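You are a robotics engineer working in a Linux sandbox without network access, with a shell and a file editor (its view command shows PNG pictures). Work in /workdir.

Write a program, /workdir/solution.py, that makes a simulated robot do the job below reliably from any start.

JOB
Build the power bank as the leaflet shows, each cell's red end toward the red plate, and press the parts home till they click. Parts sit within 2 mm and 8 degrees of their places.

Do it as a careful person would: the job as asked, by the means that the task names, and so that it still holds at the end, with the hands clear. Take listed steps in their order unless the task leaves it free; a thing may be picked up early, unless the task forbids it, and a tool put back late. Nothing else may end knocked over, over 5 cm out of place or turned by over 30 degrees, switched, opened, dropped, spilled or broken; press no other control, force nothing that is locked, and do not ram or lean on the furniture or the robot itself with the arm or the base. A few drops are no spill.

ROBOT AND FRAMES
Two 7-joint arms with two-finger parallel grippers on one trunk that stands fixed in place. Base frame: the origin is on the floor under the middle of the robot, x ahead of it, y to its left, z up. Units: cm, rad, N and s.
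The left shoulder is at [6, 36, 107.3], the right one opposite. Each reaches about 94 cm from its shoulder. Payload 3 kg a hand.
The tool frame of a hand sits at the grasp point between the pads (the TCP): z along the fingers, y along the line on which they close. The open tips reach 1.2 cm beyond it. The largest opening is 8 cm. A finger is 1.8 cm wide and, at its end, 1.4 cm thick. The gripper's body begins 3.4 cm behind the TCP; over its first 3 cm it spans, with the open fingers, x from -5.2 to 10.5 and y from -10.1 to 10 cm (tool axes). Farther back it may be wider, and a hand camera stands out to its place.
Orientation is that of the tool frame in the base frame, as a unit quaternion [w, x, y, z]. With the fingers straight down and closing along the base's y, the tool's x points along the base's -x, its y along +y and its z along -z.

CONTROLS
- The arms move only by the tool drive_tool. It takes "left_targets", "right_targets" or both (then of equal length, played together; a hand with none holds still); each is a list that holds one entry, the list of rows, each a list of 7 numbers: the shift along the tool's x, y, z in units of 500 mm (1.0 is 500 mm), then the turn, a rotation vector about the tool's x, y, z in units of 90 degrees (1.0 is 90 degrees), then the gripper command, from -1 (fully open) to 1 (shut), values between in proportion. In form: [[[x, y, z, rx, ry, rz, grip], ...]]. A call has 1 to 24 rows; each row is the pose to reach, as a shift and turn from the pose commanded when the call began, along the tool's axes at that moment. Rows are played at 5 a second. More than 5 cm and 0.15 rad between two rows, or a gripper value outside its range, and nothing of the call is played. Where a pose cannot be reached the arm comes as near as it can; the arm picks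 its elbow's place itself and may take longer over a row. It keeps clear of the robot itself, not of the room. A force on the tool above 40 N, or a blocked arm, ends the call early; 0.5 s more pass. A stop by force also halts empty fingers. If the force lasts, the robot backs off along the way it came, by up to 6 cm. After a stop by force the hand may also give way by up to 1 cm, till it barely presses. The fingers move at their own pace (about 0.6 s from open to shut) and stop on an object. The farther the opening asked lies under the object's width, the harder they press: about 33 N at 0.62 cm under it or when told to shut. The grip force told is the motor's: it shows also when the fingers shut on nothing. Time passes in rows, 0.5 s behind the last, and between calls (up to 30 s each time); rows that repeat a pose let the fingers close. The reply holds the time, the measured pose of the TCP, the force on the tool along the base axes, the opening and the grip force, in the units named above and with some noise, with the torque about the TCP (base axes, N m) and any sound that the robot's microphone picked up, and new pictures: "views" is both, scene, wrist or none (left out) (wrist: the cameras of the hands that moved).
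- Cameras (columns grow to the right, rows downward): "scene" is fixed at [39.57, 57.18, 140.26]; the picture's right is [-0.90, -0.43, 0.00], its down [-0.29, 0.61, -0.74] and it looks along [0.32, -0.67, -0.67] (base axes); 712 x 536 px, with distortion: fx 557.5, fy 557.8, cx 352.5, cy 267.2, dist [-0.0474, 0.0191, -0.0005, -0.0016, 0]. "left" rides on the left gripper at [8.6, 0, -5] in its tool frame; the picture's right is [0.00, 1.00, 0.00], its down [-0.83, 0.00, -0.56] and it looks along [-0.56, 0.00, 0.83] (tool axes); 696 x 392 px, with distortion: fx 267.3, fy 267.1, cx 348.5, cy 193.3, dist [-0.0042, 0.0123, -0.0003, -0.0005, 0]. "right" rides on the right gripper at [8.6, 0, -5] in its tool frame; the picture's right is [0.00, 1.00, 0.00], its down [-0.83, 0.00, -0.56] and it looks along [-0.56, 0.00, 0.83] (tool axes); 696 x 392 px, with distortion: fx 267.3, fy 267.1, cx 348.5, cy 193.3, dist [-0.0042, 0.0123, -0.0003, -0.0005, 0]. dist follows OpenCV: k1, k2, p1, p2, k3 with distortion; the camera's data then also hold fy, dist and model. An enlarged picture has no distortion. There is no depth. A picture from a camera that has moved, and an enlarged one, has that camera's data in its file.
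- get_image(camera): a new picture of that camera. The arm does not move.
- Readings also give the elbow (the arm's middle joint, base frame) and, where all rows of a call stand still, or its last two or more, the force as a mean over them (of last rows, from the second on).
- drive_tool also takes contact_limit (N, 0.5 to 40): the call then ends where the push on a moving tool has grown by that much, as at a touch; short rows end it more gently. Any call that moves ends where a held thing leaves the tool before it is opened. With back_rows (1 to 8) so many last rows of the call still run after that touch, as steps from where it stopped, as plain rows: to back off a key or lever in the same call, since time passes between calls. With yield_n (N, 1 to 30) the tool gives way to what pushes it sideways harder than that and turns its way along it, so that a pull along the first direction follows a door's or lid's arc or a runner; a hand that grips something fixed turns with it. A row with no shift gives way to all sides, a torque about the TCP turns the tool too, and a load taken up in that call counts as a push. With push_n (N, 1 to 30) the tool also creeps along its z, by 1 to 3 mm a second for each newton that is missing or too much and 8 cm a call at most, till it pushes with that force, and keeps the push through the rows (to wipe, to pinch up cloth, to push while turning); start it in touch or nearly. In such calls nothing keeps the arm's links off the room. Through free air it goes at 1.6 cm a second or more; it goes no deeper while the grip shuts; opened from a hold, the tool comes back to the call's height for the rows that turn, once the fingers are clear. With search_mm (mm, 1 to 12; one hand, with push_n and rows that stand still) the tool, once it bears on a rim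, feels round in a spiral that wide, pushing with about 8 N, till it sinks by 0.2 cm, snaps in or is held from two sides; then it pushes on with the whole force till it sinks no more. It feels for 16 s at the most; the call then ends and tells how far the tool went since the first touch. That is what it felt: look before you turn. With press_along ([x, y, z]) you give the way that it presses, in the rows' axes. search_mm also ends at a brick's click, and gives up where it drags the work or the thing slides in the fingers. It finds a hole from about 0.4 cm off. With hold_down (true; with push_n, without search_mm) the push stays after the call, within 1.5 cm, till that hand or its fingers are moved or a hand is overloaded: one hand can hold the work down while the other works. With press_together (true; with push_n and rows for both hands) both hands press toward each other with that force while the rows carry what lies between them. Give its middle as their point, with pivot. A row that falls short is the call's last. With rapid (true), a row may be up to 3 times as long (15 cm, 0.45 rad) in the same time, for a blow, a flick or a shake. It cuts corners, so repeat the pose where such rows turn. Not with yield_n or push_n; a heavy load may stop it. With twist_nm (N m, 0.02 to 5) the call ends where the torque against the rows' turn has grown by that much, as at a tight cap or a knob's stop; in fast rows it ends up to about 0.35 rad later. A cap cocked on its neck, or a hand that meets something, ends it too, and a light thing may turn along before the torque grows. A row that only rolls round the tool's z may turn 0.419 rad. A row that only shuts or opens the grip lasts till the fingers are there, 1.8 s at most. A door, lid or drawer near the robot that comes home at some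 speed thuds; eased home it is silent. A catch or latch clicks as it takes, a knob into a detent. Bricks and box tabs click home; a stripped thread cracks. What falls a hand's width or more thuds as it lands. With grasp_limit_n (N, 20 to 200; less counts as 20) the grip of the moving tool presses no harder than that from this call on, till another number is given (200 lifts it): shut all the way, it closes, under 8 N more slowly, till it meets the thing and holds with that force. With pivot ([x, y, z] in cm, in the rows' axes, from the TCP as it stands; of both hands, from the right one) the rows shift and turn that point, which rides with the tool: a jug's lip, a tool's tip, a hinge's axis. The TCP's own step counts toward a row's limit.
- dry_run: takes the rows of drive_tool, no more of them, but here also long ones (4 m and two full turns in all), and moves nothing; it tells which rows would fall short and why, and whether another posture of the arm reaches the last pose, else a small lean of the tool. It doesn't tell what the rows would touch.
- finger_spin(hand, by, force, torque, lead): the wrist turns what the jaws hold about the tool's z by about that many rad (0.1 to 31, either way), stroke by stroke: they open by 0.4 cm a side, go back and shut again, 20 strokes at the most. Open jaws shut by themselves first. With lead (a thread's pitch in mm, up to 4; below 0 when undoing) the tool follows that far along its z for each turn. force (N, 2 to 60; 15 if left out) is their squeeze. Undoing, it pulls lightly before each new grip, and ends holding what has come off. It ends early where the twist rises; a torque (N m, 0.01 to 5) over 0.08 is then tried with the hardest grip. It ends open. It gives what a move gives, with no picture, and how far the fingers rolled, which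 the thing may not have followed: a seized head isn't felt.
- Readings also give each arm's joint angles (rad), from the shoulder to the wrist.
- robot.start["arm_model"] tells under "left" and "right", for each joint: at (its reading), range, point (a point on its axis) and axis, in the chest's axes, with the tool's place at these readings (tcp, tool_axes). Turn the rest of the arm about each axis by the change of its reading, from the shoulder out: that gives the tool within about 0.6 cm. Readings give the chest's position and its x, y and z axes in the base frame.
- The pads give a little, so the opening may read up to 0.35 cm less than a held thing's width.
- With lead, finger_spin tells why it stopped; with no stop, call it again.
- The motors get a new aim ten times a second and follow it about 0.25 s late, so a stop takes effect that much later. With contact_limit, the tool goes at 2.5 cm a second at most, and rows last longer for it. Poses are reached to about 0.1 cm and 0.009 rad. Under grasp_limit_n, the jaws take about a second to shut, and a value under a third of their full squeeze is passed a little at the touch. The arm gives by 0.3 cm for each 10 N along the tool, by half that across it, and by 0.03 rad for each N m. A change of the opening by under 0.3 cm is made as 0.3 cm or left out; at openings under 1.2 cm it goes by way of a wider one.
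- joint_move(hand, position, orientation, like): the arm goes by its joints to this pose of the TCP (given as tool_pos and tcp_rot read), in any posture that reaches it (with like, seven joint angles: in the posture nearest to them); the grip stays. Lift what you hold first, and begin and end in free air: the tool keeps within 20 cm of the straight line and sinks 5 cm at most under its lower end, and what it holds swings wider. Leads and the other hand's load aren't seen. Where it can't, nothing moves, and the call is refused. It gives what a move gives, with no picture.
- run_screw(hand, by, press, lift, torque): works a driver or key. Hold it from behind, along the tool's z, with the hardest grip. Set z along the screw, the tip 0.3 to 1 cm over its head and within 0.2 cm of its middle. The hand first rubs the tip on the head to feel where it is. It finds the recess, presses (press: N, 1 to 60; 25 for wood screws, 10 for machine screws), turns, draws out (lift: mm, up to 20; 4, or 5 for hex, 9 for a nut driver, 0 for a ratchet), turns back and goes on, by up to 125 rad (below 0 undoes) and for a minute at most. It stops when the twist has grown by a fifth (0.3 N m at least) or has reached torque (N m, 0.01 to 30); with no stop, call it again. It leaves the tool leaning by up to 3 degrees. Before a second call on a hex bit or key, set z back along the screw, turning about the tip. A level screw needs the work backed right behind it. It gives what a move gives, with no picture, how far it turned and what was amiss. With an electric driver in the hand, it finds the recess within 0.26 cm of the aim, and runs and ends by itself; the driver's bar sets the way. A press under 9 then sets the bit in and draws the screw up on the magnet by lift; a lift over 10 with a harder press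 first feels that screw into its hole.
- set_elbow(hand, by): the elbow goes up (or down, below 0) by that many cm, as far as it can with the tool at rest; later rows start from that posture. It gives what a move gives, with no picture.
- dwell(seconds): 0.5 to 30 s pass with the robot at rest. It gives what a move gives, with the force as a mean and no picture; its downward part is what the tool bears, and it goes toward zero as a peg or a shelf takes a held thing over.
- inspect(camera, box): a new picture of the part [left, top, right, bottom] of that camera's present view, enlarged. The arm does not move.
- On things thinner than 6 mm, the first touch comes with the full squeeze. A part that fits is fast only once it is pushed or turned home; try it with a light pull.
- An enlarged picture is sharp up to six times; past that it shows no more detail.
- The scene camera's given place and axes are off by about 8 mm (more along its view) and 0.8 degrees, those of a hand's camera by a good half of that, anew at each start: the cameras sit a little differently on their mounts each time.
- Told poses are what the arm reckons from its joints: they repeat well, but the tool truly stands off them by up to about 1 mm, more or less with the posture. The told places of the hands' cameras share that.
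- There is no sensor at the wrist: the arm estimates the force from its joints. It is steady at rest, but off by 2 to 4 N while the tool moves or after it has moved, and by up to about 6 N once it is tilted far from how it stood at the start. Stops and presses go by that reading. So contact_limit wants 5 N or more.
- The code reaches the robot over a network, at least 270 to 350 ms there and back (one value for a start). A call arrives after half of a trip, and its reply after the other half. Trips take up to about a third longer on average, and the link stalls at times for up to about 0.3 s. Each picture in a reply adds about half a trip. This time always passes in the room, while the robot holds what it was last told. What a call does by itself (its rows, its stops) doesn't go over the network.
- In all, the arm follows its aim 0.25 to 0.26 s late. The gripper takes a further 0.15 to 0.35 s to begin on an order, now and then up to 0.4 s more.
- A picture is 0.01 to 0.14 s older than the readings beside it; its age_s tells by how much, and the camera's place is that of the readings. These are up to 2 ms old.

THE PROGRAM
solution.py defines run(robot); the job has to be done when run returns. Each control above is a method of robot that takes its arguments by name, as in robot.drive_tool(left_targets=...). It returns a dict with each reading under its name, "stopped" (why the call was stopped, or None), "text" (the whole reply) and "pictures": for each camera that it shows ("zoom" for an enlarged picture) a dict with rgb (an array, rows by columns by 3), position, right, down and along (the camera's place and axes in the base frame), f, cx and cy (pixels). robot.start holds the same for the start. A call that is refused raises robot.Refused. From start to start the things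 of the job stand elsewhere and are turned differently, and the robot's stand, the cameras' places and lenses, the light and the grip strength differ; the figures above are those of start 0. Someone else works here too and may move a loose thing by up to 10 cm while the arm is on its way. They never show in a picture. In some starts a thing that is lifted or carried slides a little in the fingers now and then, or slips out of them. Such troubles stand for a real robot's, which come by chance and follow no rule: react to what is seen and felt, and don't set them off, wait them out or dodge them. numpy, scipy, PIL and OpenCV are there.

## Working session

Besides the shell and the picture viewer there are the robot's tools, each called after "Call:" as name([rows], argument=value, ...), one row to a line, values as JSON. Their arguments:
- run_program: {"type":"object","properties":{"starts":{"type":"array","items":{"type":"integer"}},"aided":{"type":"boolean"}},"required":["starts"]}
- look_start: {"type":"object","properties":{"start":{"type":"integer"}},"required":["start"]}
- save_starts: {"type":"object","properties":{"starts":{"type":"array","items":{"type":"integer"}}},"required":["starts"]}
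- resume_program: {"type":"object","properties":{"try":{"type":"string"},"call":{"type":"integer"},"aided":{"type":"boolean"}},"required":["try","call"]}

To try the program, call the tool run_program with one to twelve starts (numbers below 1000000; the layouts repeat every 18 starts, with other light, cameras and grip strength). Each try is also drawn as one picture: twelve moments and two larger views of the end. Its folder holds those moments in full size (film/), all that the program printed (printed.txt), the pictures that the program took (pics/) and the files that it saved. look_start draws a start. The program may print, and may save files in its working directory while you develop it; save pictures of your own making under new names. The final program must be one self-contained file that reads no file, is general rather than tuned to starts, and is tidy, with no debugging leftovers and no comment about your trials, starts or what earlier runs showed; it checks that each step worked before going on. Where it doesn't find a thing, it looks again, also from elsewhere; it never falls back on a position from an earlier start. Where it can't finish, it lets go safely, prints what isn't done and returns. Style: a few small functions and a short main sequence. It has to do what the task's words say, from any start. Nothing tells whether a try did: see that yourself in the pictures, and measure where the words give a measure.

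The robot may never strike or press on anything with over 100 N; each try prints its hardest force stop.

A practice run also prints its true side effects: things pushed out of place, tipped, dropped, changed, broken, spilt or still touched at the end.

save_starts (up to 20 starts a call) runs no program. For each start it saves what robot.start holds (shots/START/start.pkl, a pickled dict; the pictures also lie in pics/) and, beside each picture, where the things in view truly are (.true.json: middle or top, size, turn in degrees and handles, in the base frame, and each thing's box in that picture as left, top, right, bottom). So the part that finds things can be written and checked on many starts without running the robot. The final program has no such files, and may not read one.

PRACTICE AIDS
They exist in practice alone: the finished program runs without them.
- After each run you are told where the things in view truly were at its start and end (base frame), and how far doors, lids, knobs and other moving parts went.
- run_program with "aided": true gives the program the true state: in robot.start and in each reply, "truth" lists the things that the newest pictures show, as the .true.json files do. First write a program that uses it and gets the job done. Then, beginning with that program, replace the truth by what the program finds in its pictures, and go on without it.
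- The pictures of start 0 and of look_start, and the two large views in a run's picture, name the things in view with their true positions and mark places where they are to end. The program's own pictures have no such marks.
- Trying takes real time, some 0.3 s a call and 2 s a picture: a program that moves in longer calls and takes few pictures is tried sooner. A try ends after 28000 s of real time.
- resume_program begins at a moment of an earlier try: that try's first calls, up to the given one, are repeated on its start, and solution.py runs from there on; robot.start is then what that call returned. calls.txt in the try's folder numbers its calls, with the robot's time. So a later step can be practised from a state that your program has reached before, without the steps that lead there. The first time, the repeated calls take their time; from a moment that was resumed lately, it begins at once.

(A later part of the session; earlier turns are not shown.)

View /workdir/pics/p1.png

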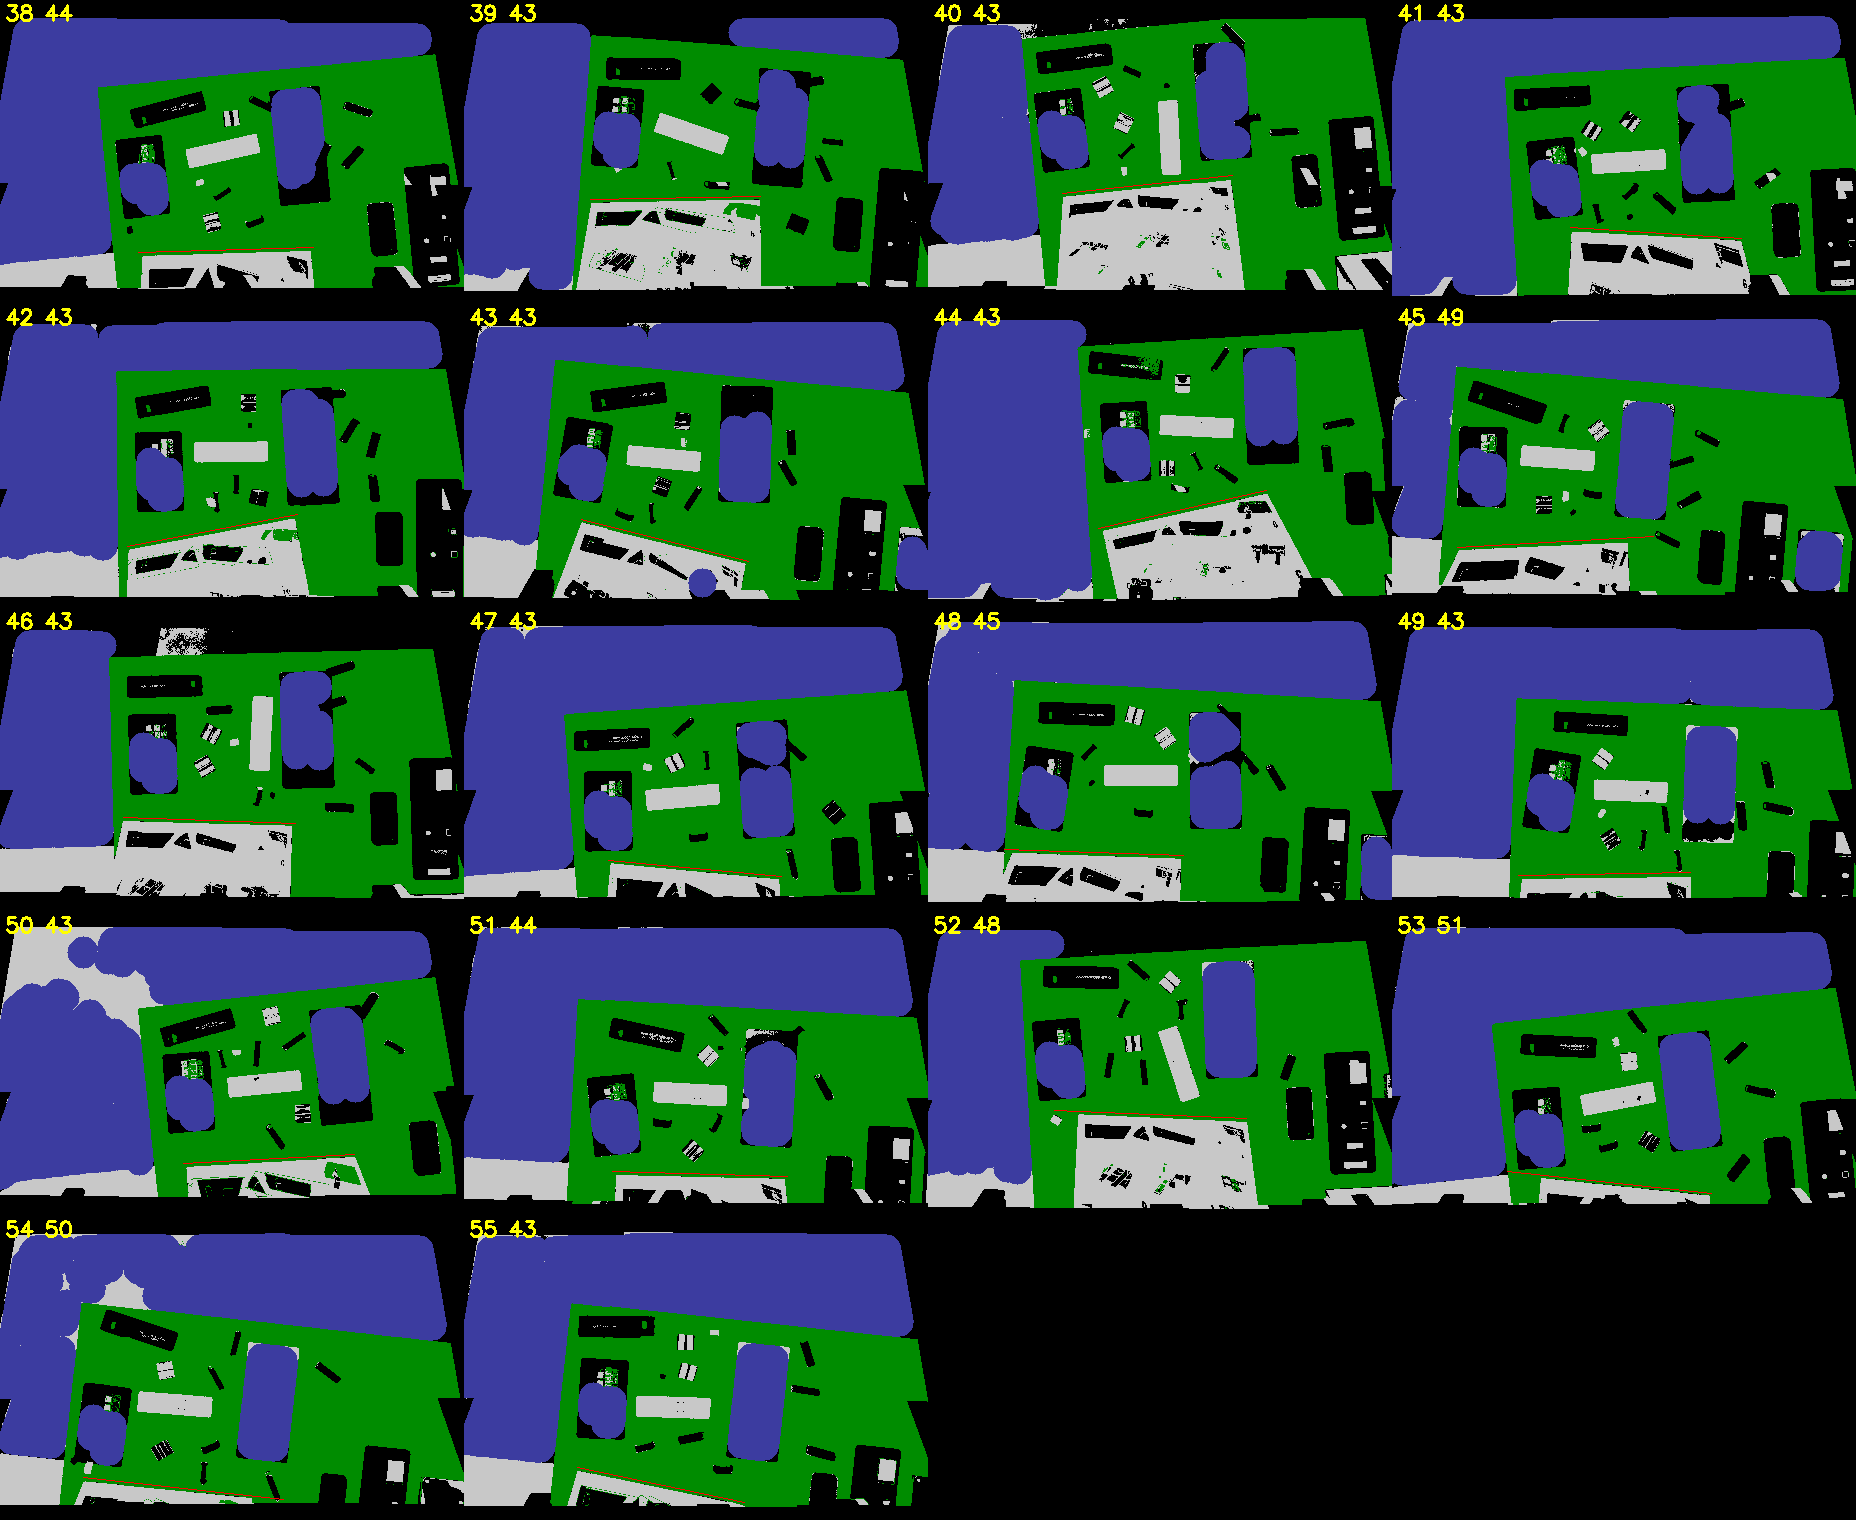

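```bash
cd /workdir && ls && cat src/a_geometry.py src/b_parts.py
```

```text
cal.pkl
collect.py
corr004.npy
cstat.py
dev.py
devlib.py
exp1.py
exp2.py
m0.py
m1.py
m2.py
m3.py
m4.py
models_dev.py
mont.py
old
pics
runs
shots
solution.py
src
start0
t_cal.py
t_col.py
t_g.py
truthall.py
truthall.txt
x006.npy
"""Builds the power bank of the leaflet with two arms and their hand cameras. Lengths in cm, angles in rad."""
import itertools
from dataclasses import dataclass, field
from functools import cached_property

import cv2
import numpy as np
from scipy import ndimage
from scipy.spatial.transform import Rotation

PI = np.pi
X, Y, Z = np.eye(3)


# ---------------------------------------------------------------- poses (4 x 4 matrices)

def shift(x=0.0, y=0.0, z=0.0):
    pose = np.eye(4)
    pose[:3, 3] = x, y, z
    return pose


def turn(rotvec):
    pose = np.eye(4)
    pose[:3, :3] = cv2.Rodrigues(np.asarray(rotvec, float))[0]
    return pose


def inverse(pose):
    return np.linalg.inv(pose)


def apply(pose, points):
    return np.asarray(points, float) @ pose[:3, :3].T + pose[:3, 3]


def rotvec(pose):
    return Rotation.from_matrix(pose[:3, :3]).as_rotvec()


def nudged(pose, change):
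    """The pose shifted by change[:3] and turned about its own origin by change[3:], both in the outer frame."""
    result = turn(change[3:6]) @ pose
    result[:3, 3] = pose[:3, 3] + change[:3]
    return result


def heading(vector):
    return np.arctan2(vector[1], vector[0])


def unit(vectors):
    return vectors / (np.linalg.norm(vectors, axis=-1, keepdims=True) + 1e-12)


# ---------------------------------------------------------------- shapes

EDGE, WHITE, DARK, RED, ORANGE, YELLOW, GREEN, TEAL, BLUE, PURPLE = range(10)


@dataclass
class Shape:
    """Samples of edges and coloured faces to match in pictures, and the convex solids that can hide them.

    A sample holds: point on the axis of its rounding, tangent, the two face normals, radius, its solid, its colour.
    A solid is a list of planes (normal, offset). A negative radius marks the inner corner of a recess.
    """
    samples: np.ndarray
    solids: list

    def __add__(self, other):
        samples = other.samples.copy()
        samples[samples[:, 13] >= 0, 13] += len(self.solids)
        return Shape(np.vstack([self.samples, samples]), self.solids + other.solids)

    def moved(self, pose):
        samples, back = self.samples.copy(), inverse(pose)
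        samples[:, :12] = (samples[:, :12].reshape(-1, 3) @ pose[:3, :3].T).reshape(-1, 12)
        samples[:, :3] += pose[:3, 3]
        return Shape(samples, [planes @ back for planes in self.solids])

    def only(self, keep):
        return Shape(self.samples[keep], self.solids)

    def see_through(self):
        samples = self.samples.copy()
        samples[:, 13] = -1
        return Shape(samples, [])

    def painted(self, colour, most=np.inf):
        """An even choice of the samples of that colour."""
        rows = np.flatnonzero(self.samples[:, 14] == colour)
        return self.only(rows[np.arange(len(rows)) * 0.618034 % 1 * len(rows) < most])

    def colours(self):
        return sorted(set(self.samples[:, 14].astype(int)) - {EDGE})

    def cloud(self):
        """Points on the surface, for telling how near a gripper comes."""
        centre, first, second, radius = (self.samples[:, k:m] for k, m in ((0, 3), (6, 9), (9, 12), (12, 13)))
        return centre + radius * unit(first + second)

    def hides(self, points, eye, owner=-1):
        hidden = np.zeros(len(points), bool)
        for number, planes in enumerate(self.solids):
            here = planes[:, :3] @ points.T + planes[:, 3:] + 0.004
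            rate = planes[:, :3] @ (eye - points).T + 1e-12
            enter = np.where(rate < 0, -here / rate, 0).max(0, initial=0)
            leave = np.where(rate > 0, -here / rate, 1).min(0, initial=1)
            hidden |= (enter < leave) & (owner != number)
        return hidden

    def seen_from(self, eye):
        """Points and tangents of the visible samples, and which of them lie on an outline."""
        centre, tangent, first, second = (self.samples[:, k:k + 3] for k in (0, 3, 6, 9))
        radius, owner, colour = self.samples[:, 12:].T
        sight = unit(eye - centre)
        a, b = (first * sight).sum(1), (second * sight).sum(1)
        outline = (a * b < 0) & (radius >= 0)
        facing = (a > 0.25 * (colour != EDGE)) & (b > 0) & (radius < 0.09)
        outward = unit(np.where(outline[:, None], abs(b)[:, None] * first + abs(a)[:, None] * second, first + second))
        points = centre + abs(radius)[:, None] * outward
        keep = np.flatnonzero(outline | facing)
        keep = keep[~self.hides(points[keep], eye, owner[keep])]
        return points[keep], tangent[keep], outline[keep]


def join(shapes):
    return sum(shapes, Shape(np.zeros((0, 15)), []))


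def sample_rows(centre, tangent, first, second, radius=0.0, solid=-1, colour=EDGE):
    return np.hstack([*np.broadcast_arrays(centre, tangent, first, second), np.tile([radius, solid, colour], (len(centre), 1))])


def spread(length, step=0.12):
    """Evenly spaced offsets from the middle of a length."""
    count = int(np.ceil(length / step - 0.1))
    return (np.arange(count) + 0.5 - count / 2) * length / max(count, 1)


def contour(length, width, corner, step=0.12):
    """Points and outward normals round a rectangle with rounded corners."""
    inner = np.array([length / 2 - corner, width / 2 - corner, 0])
    points, normals = [], []
    for side, along in ((X, Y), (Y, -X), (-X, -Y), (-Y, X)):
        for offset in spread(2 * abs(inner @ along), step):
            points.append(inner * side + corner * side + offset * along)
            normals.append(side)
        for offset in spread(corner * PI / 2 if corner > 0.09 else 0, step):
            normals.append(np.cos(PI / 4 + offset / corner) * side + np.sin(PI / 4 + offset / corner) * along)
            points.append(inner * (side + along) + corner * normals[-1])
    return np.array(points), np.array(normals)


def mark(length, width, level, x=0.0, y=0.0, corner=0.0):
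    """An outline on a level face."""
    points, normals = contour(length, width, corner)
    return Shape(sample_rows(points + [x, y, level], np.cross(Z, normals), Z, Z), [])


def paint(colour, length, width, level, x=0.0, y=0.0, facing=Z):
    """A patch of colour on a level face."""
    points = np.array([[x + u, y + v, level] for u in spread(length, 0.45) for v in spread(width, 0.45)])
    return Shape(sample_rows(points, X, facing, facing, colour=colour), [])


def recess(length, width, low, high, x=0.0, y=0.0, corner=0.0):
    """The rim of a hollow and the foot of its walls."""
    points, normals = contour(length, width, corner)
    foot = Shape(sample_rows(points + [x, y, low], np.cross(Z, normals), -normals, Z, -1e-6), [])
    return mark(length, width, high, x, y, corner) + foot


def solid(length, width, low, high, x=0.0, y=0.0, corner=0.0):
    """An upright prism that only hides what is behind it."""
    inner = np.array([length / 2 - corner, width / 2 - corner, 0])
    sides = [np.cos(a) * X + np.sin(a) * Y for a in np.linspace(0, 2 * PI, 16 if corner > 0.2 else 4, endpoint=False)]
    planes = [[*side, -abs(side) @ inner - corner] for side in sides] + [[*Z, -high], [*-Z, low]]
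    return Shape(np.zeros((0, 15)), [np.array(planes)]).moved(shift(x, y))


def block(colour, length, width, low, high, x=0.0, y=0.0, corner=0.0, bevel=0.02, foot=0.0):
    """An upright prism with rounded corners and rims; foot is a larger rounding of its lower rim."""
    corner = max(corner, bevel)
    points, normals = contour(length, width, corner)
    rows = [sample_rows(points - radius * (normals + cap) + level * Z, np.cross(Z, normals), normals, cap, radius, 0)
            for level, cap, radius in ((high, Z, bevel), (low, -Z, max(foot, bevel)))]
    inner, middle = np.array([length / 2 - corner, width / 2 - corner, 0]), (low + high) / 2
    heights = middle + spread(high - low - 2 * bevel)
    rows += [sample_rows(inner * (a + b) + heights[:, None] * Z, Z, a, b, corner, 0) for a in (X, -X) for b in (Y, -Y)]
    points, normals = contour(length, width, corner, 0.45)
    rows += [sample_rows(points + (middle + up) * Z, Z, normals, normals, 0, 0, colour) for up in spread(high - low, 0.45)]
    caps = join(paint(colour, length - 0.6 * corner, width - 0.6 * corner, level, facing=cap) for level, cap in ((high, Z), (low, -Z)))
    return (Shape(np.vstack(rows), solid(length, width, low, high, corner=corner).solids) + caps).moved(shift(x, y))


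# ---------------------------------------------------------------- the kit

SIGNS = (-1, 1)
SLOTS = (-8.65, -1.8, 5.05)
BAYS = (-5.225, 1.625)


def case_shape():
    shapes = [block(WHITE, 18.4, 5, 0, 0.8, corner=0.4, bevel=0, foot=0.08).see_through(), recess(18, 4.6, 0.35, 0.8, corner=0.2)]
    shapes[0] = shapes[0].only((shapes[0].samples[:, 14] == EDGE) | (shapes[0].samples[:, 8] < 0.5))
    shapes += [solid(18.2, 4.8, 0.1, 0.2), paint(WHITE, 18, 4.4, 0.3), recess(3.26, 4.06, 0.2, 0.35, 7.2)]
    shapes += [solid(17.8, 0.17, 0.2, 0.79, y=2.4 * k) + solid(0.17, 4.4, 0.2, 0.79, x=9.1 * k) for k in SIGNS]
    shapes += [bay.only(abs(bay.samples[:, 4]) > 0.9) for x in BAYS for bay in [recess(4.06, 4.6, 0.2, 0.35, x)]]
    for x, y in itertools.product((-2.5, -1.1), (-1.1, 1.1)):
        shapes += [mark(0.6, 0.14, 0.35, x, y), mark(0.14, 0.6, 0.35, x, y), paint(RED, 0.1, 0.1, 0.35, x, y)]
    for x in SLOTS:
        shapes += [block(WHITE, 0.2, 0.3, 0.35, 0.76, x + 0.25 * k, y, bevel=0) for k in SIGNS for y in (-2.1, 0, 2.1)]
        shapes += [recess(0.3, 4.32, 0.2, 0.35, x)]
    return join(shapes)


def cradle_shape(length=4.0, width=4.46, height=1.07, floor=0.15, wall=0.18, rib=0.28):
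    walls = [block(DARK, length, thick, floor, height, y=k * (width - wall) / 2, bevel=0.04)
             for k, thick in ((-1, wall), (0, rib), (1, wall))]
    return join(walls) + block(DARK, length, width, 0, floor, foot=0.14)


def plate_shape(colour, thick=0.24, width=4.26, height=1.9, disc=0.9, level=1.07):
    discs = join(mark(disc, disc, thick / 2, 0, 1.1 * k, disc / 2) for k in SIGNS)
    return block(colour, thick, width, 0, height, bevel=0.05) + join(discs.moved(shift(z=level) @ turn(k * PI / 2 * Y)) for k in SIGNS)


def cell_shape(across=1.84, half=3.22, band=0.77, nub=0.75, rounding=0.14):
    body = block(PURPLE, across, across, -half, half - band, corner=across / 2, bevel=0, foot=rounding)
    tip = block(DARK, nub, nub, half, half + 0.06, corner=nub / 2).painted(EDGE)
    ends = block(RED, across, across, -half, band - half, corner=across / 2, bevel=0, foot=rounding) + mark(1.3, 1.3, half, corner=0.65)
    return (body + tip + ends.moved(turn(PI * X))).moved(shift(-0.03) @ turn(PI / 2 * Y))


def clamp_shape(length=1.4, width=4.46, height=1.11, top=0.15, leg=0.18):
    legs = join(block(YELLOW, length, leg, 0, height - top, y=k * (width - leg) / 2, bevel=0.03) for k in SIGNS)
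    return legs + block(YELLOW, length, width, height - top, height, bevel=0.03)


def board_shape(length=3.2, width=4.0, top=0.46, frame=0.62, height=1.09):
    ports = join(block(WHITE, 1.3, 1.3, top, height, 0.95, y, bevel=0.04) for y in SIGNS)
    sockets = recess(1.36, 2.26, top, frame, -0.7, 0.6) + recess(1.06, 1.06, top, frame, -0.7, -1.3)
    rim = block(DARK, 1.8, width, top, frame, -0.7, corner=0.11, bevel=0).painted(EDGE).see_through()
    return ports + sockets + rim + block(GREEN, length, width, 0, top, corner=0.11, bevel=0.03, foot=0.12)


def switch_shape(side=1.0, body=1.22, knob=0.5, height=1.61, bevel=0.07):
    return block(BLUE, side, side, 0, body, bevel=bevel) + block(DARK, knob, knob, body, height, corner=knob / 2)


def meter_shape(length=1.3, width=2.2, height=1.6):
    body = block(WHITE, length, width, 0, height, corner=0.07, bevel=0.04, foot=0.12)
    display = mark(length - 0.1, width - 0.1, height) + join(paint(DARK, 1, 0.1, height, y=y) for y in (-0.92, 0, 0.92))
    return body.only((body.samples[:, 14] == EDGE) | (body.samples[:, 8] < 0.5)) + display


def lid_shape(height=1.84, bevel=0.1):
    hollows = [recess(1.66, 2.56, height - 0.1, height, 6.5, 0.7), mark(1.2, 1.9, height - 0.1, 6.5, 0.7),
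               recess(1.26, 1.26, height - 0.1, height, 6.5, -1.5, 0.63), mark(0.6, 0.6, height - 0.1, 6.5, -1.5, 0.3)]
    shell = block(TEAL, 18.4, 5, 0, height, corner=0.4, bevel=bevel)
    return shell.see_through() + join(hollows) + solid(18.1, 4.7, 0.1, height - 0.11, corner=0.4)


def finger_shape(opening):
    """The two fingers in the tool's frame, with edges on their tips only."""
    tip = block(DARK, 1.76, 3, 0, 0.95, y=-0.3, corner=0.4, bevel=0) + block(WHITE, 1.76, 3, 0.95, 1.44, y=-0.3, corner=0.4, bevel=0)
    heel = block(DARK, 1.76, 0.5, 0, 0.83, y=-0.275, bevel=0)
    tip = Shape(tip.samples[tip.samples[:, 1] > -0.525], [np.vstack([planes, [0, -1, 0, -0.525]]) for planes in tip.solids])
    finger = tip + heel.only(heel.samples[:, 1] < -0.515) + solid(1.76, 3, 0.84, 2.5, y=-2.03)
    return join(finger.moved(turn(angle * Z) @ turn(PI / 2 * X) @ shift(z=opening / 2)) for angle in (0, PI))


@dataclass
class Faces:
    """Two opposite faces to grip: the way from one to the other, and the box that they bound."""
    axis: int
    size: tuple
    middle: tuple = (0, 0, 0)
    cost: float = 0.0


class Kind:
    """A kind of part. Its frame is in its middle; seats are given by the middle of its underside in the case's frame."""

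    def __init__(self, name, shape, seats, faces, spin=(Z, 1), drop=0.0):
        cloud = shape.cloud()
        self.name, self.faces, self.drop, self.size = name, faces, drop, np.ptp(cloud, axis=0)
        self.shape = shape.moved(shift(z=self.size[2] / 2 - cloud[:, 2].max()))
        self.cloud = self.shape.cloud()
        self.seats = [shift(x, y, z + self.size[2] / 2 - 0.4) @ turn(yaw * Z) for x, y, z, yaw in seats]
        self.twins = [turn(spin[0] * 2 * PI * k / spin[1]) for k in range(spin[1])]
        self.radius = np.linalg.norm(self.size) / 2

    @cached_property
    def rests(self):
        """All the ways it can lie on a level, upright ones first, as poses over the origin."""
        found, count = [], 12 * int(1 + np.sqrt(self.radius) * 2.2)
        for tip in [turn(angle * axis) for angle, axis in ((0, X), (PI / 2, X), (-PI / 2, X), (PI / 2, Y), (-PI / 2, Y), (PI, X))]:
            height = abs(tip[2, :3]) @ self.size
            for yaw in np.arange(count if height < 2.3 and (tip[2, 2] > 0.5 or self.radius < 5) else 0) * 2 * PI / count:
                pose = shift(z=height / 2) @ turn(yaw * Z) @ tip
                if not found or min(np.abs(np.array(found) - pose @ twin).max((1, 2)).min() for twin in self.twins) > 0.01:
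                    found.append(pose)
        return found


PLATE_FACES = [Faces(0, (0.24, 4.26, 1.9)), Faces(1, (0.24, 4.26, 1.9), cost=3)]
CASE = Kind("case", case_shape(), [(0, 0, 0, 0)], [Faces(1, (16, 5, 0.8))])
CRADLE = Kind("cradle", cradle_shape(), [(x, 0, 0.2, 0) for x in BAYS],
              [Faces(1, (4, 4.46, 1.07)), Faces(1, (4, 0.28, 1.07), cost=1), Faces(0, (4, 0.28, 1.07), cost=2)], (Z, 2))
MINUS = Kind("minus plate", plate_shape(DARK), [(x, 0, 0.2, 0) for x in SLOTS[::2]], PLATE_FACES, (Z, 2))
PLUS = Kind("plus plate", plate_shape(RED), [(SLOTS[1], 0, 0.2, 0)], PLATE_FACES, (Z, 2))
CELL = Kind("cell", cell_shape(), [(x, 1.1 * k, 0.35, yaw) for x, yaw in zip(BAYS, (0, PI)) for k in SIGNS],
            [Faces(0, (6.5, 1.2, 1.5)), Faces(1, (6, 1.84, 0.3))], (X, 24), drop=1.4)
CLAMP = Kind("clamp", clamp_shape(), [(x, 0, 1.27, 0) for x in BAYS],
             [Faces(1, (1.4, 4.46, 1.11)), Faces(0, (1.4, 4.46, 1.11), cost=2)], (Z, 2))
BOARD = Kind("board", board_shape(), [(7.2, 0, 0.2, 0)],
             [Faces(1, (1.3, 3.3, 0.63), (0.95, 0, 0.23)), Faces(1, (3.2, 4, 0.5), (0, 0, -0.3), 2), Faces(0, (3.2, 4, 1.09), cost=2)])
SWITCH = Kind("switch", switch_shape(), [(6.5, -1.3, 0.66, 0)], [Faces(1, (1, 1, 1.22), (0, 0, -0.2))], (Z, 4), drop=0.1)
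METER = Kind("meter", meter_shape(), [(6.5, 0.6, 0.66, 0)], [Faces(axis, (1.3, 2.2, 1.6)) for axis in range(3)], (Z, 2), drop=0.4)
LID = Kind("lid", lid_shape(), [(0, 0, 0.8, 0)], [Faces(1, (16, 5, 1.84))])
WINDOW = Kind("window", block(DARK, 1.6, 2.5, 0, 0.25, corner=0.1, bevel=0.04), [(6.5, 0.7, 2.54, 0)],
              [Faces(axis, (1.6, 2.5, 0.25)) for axis in range(2)], (Z, 2), drop=0.2)
BUTTON = Kind("button", block(ORANGE, 1.2, 1.2, 0, 0.35, corner=0.6, bevel=0.03), [(6.5, -1.5, 2.54, 0)],
              [Faces(1, (0.8, 1.2, 0.35))], (Z, 12), drop=0.2)
STEPS = (CRADLE, MINUS, PLUS, CELL, CLAMP, BOARD, SWITCH, METER, LID, WINDOW, BUTTON)
```

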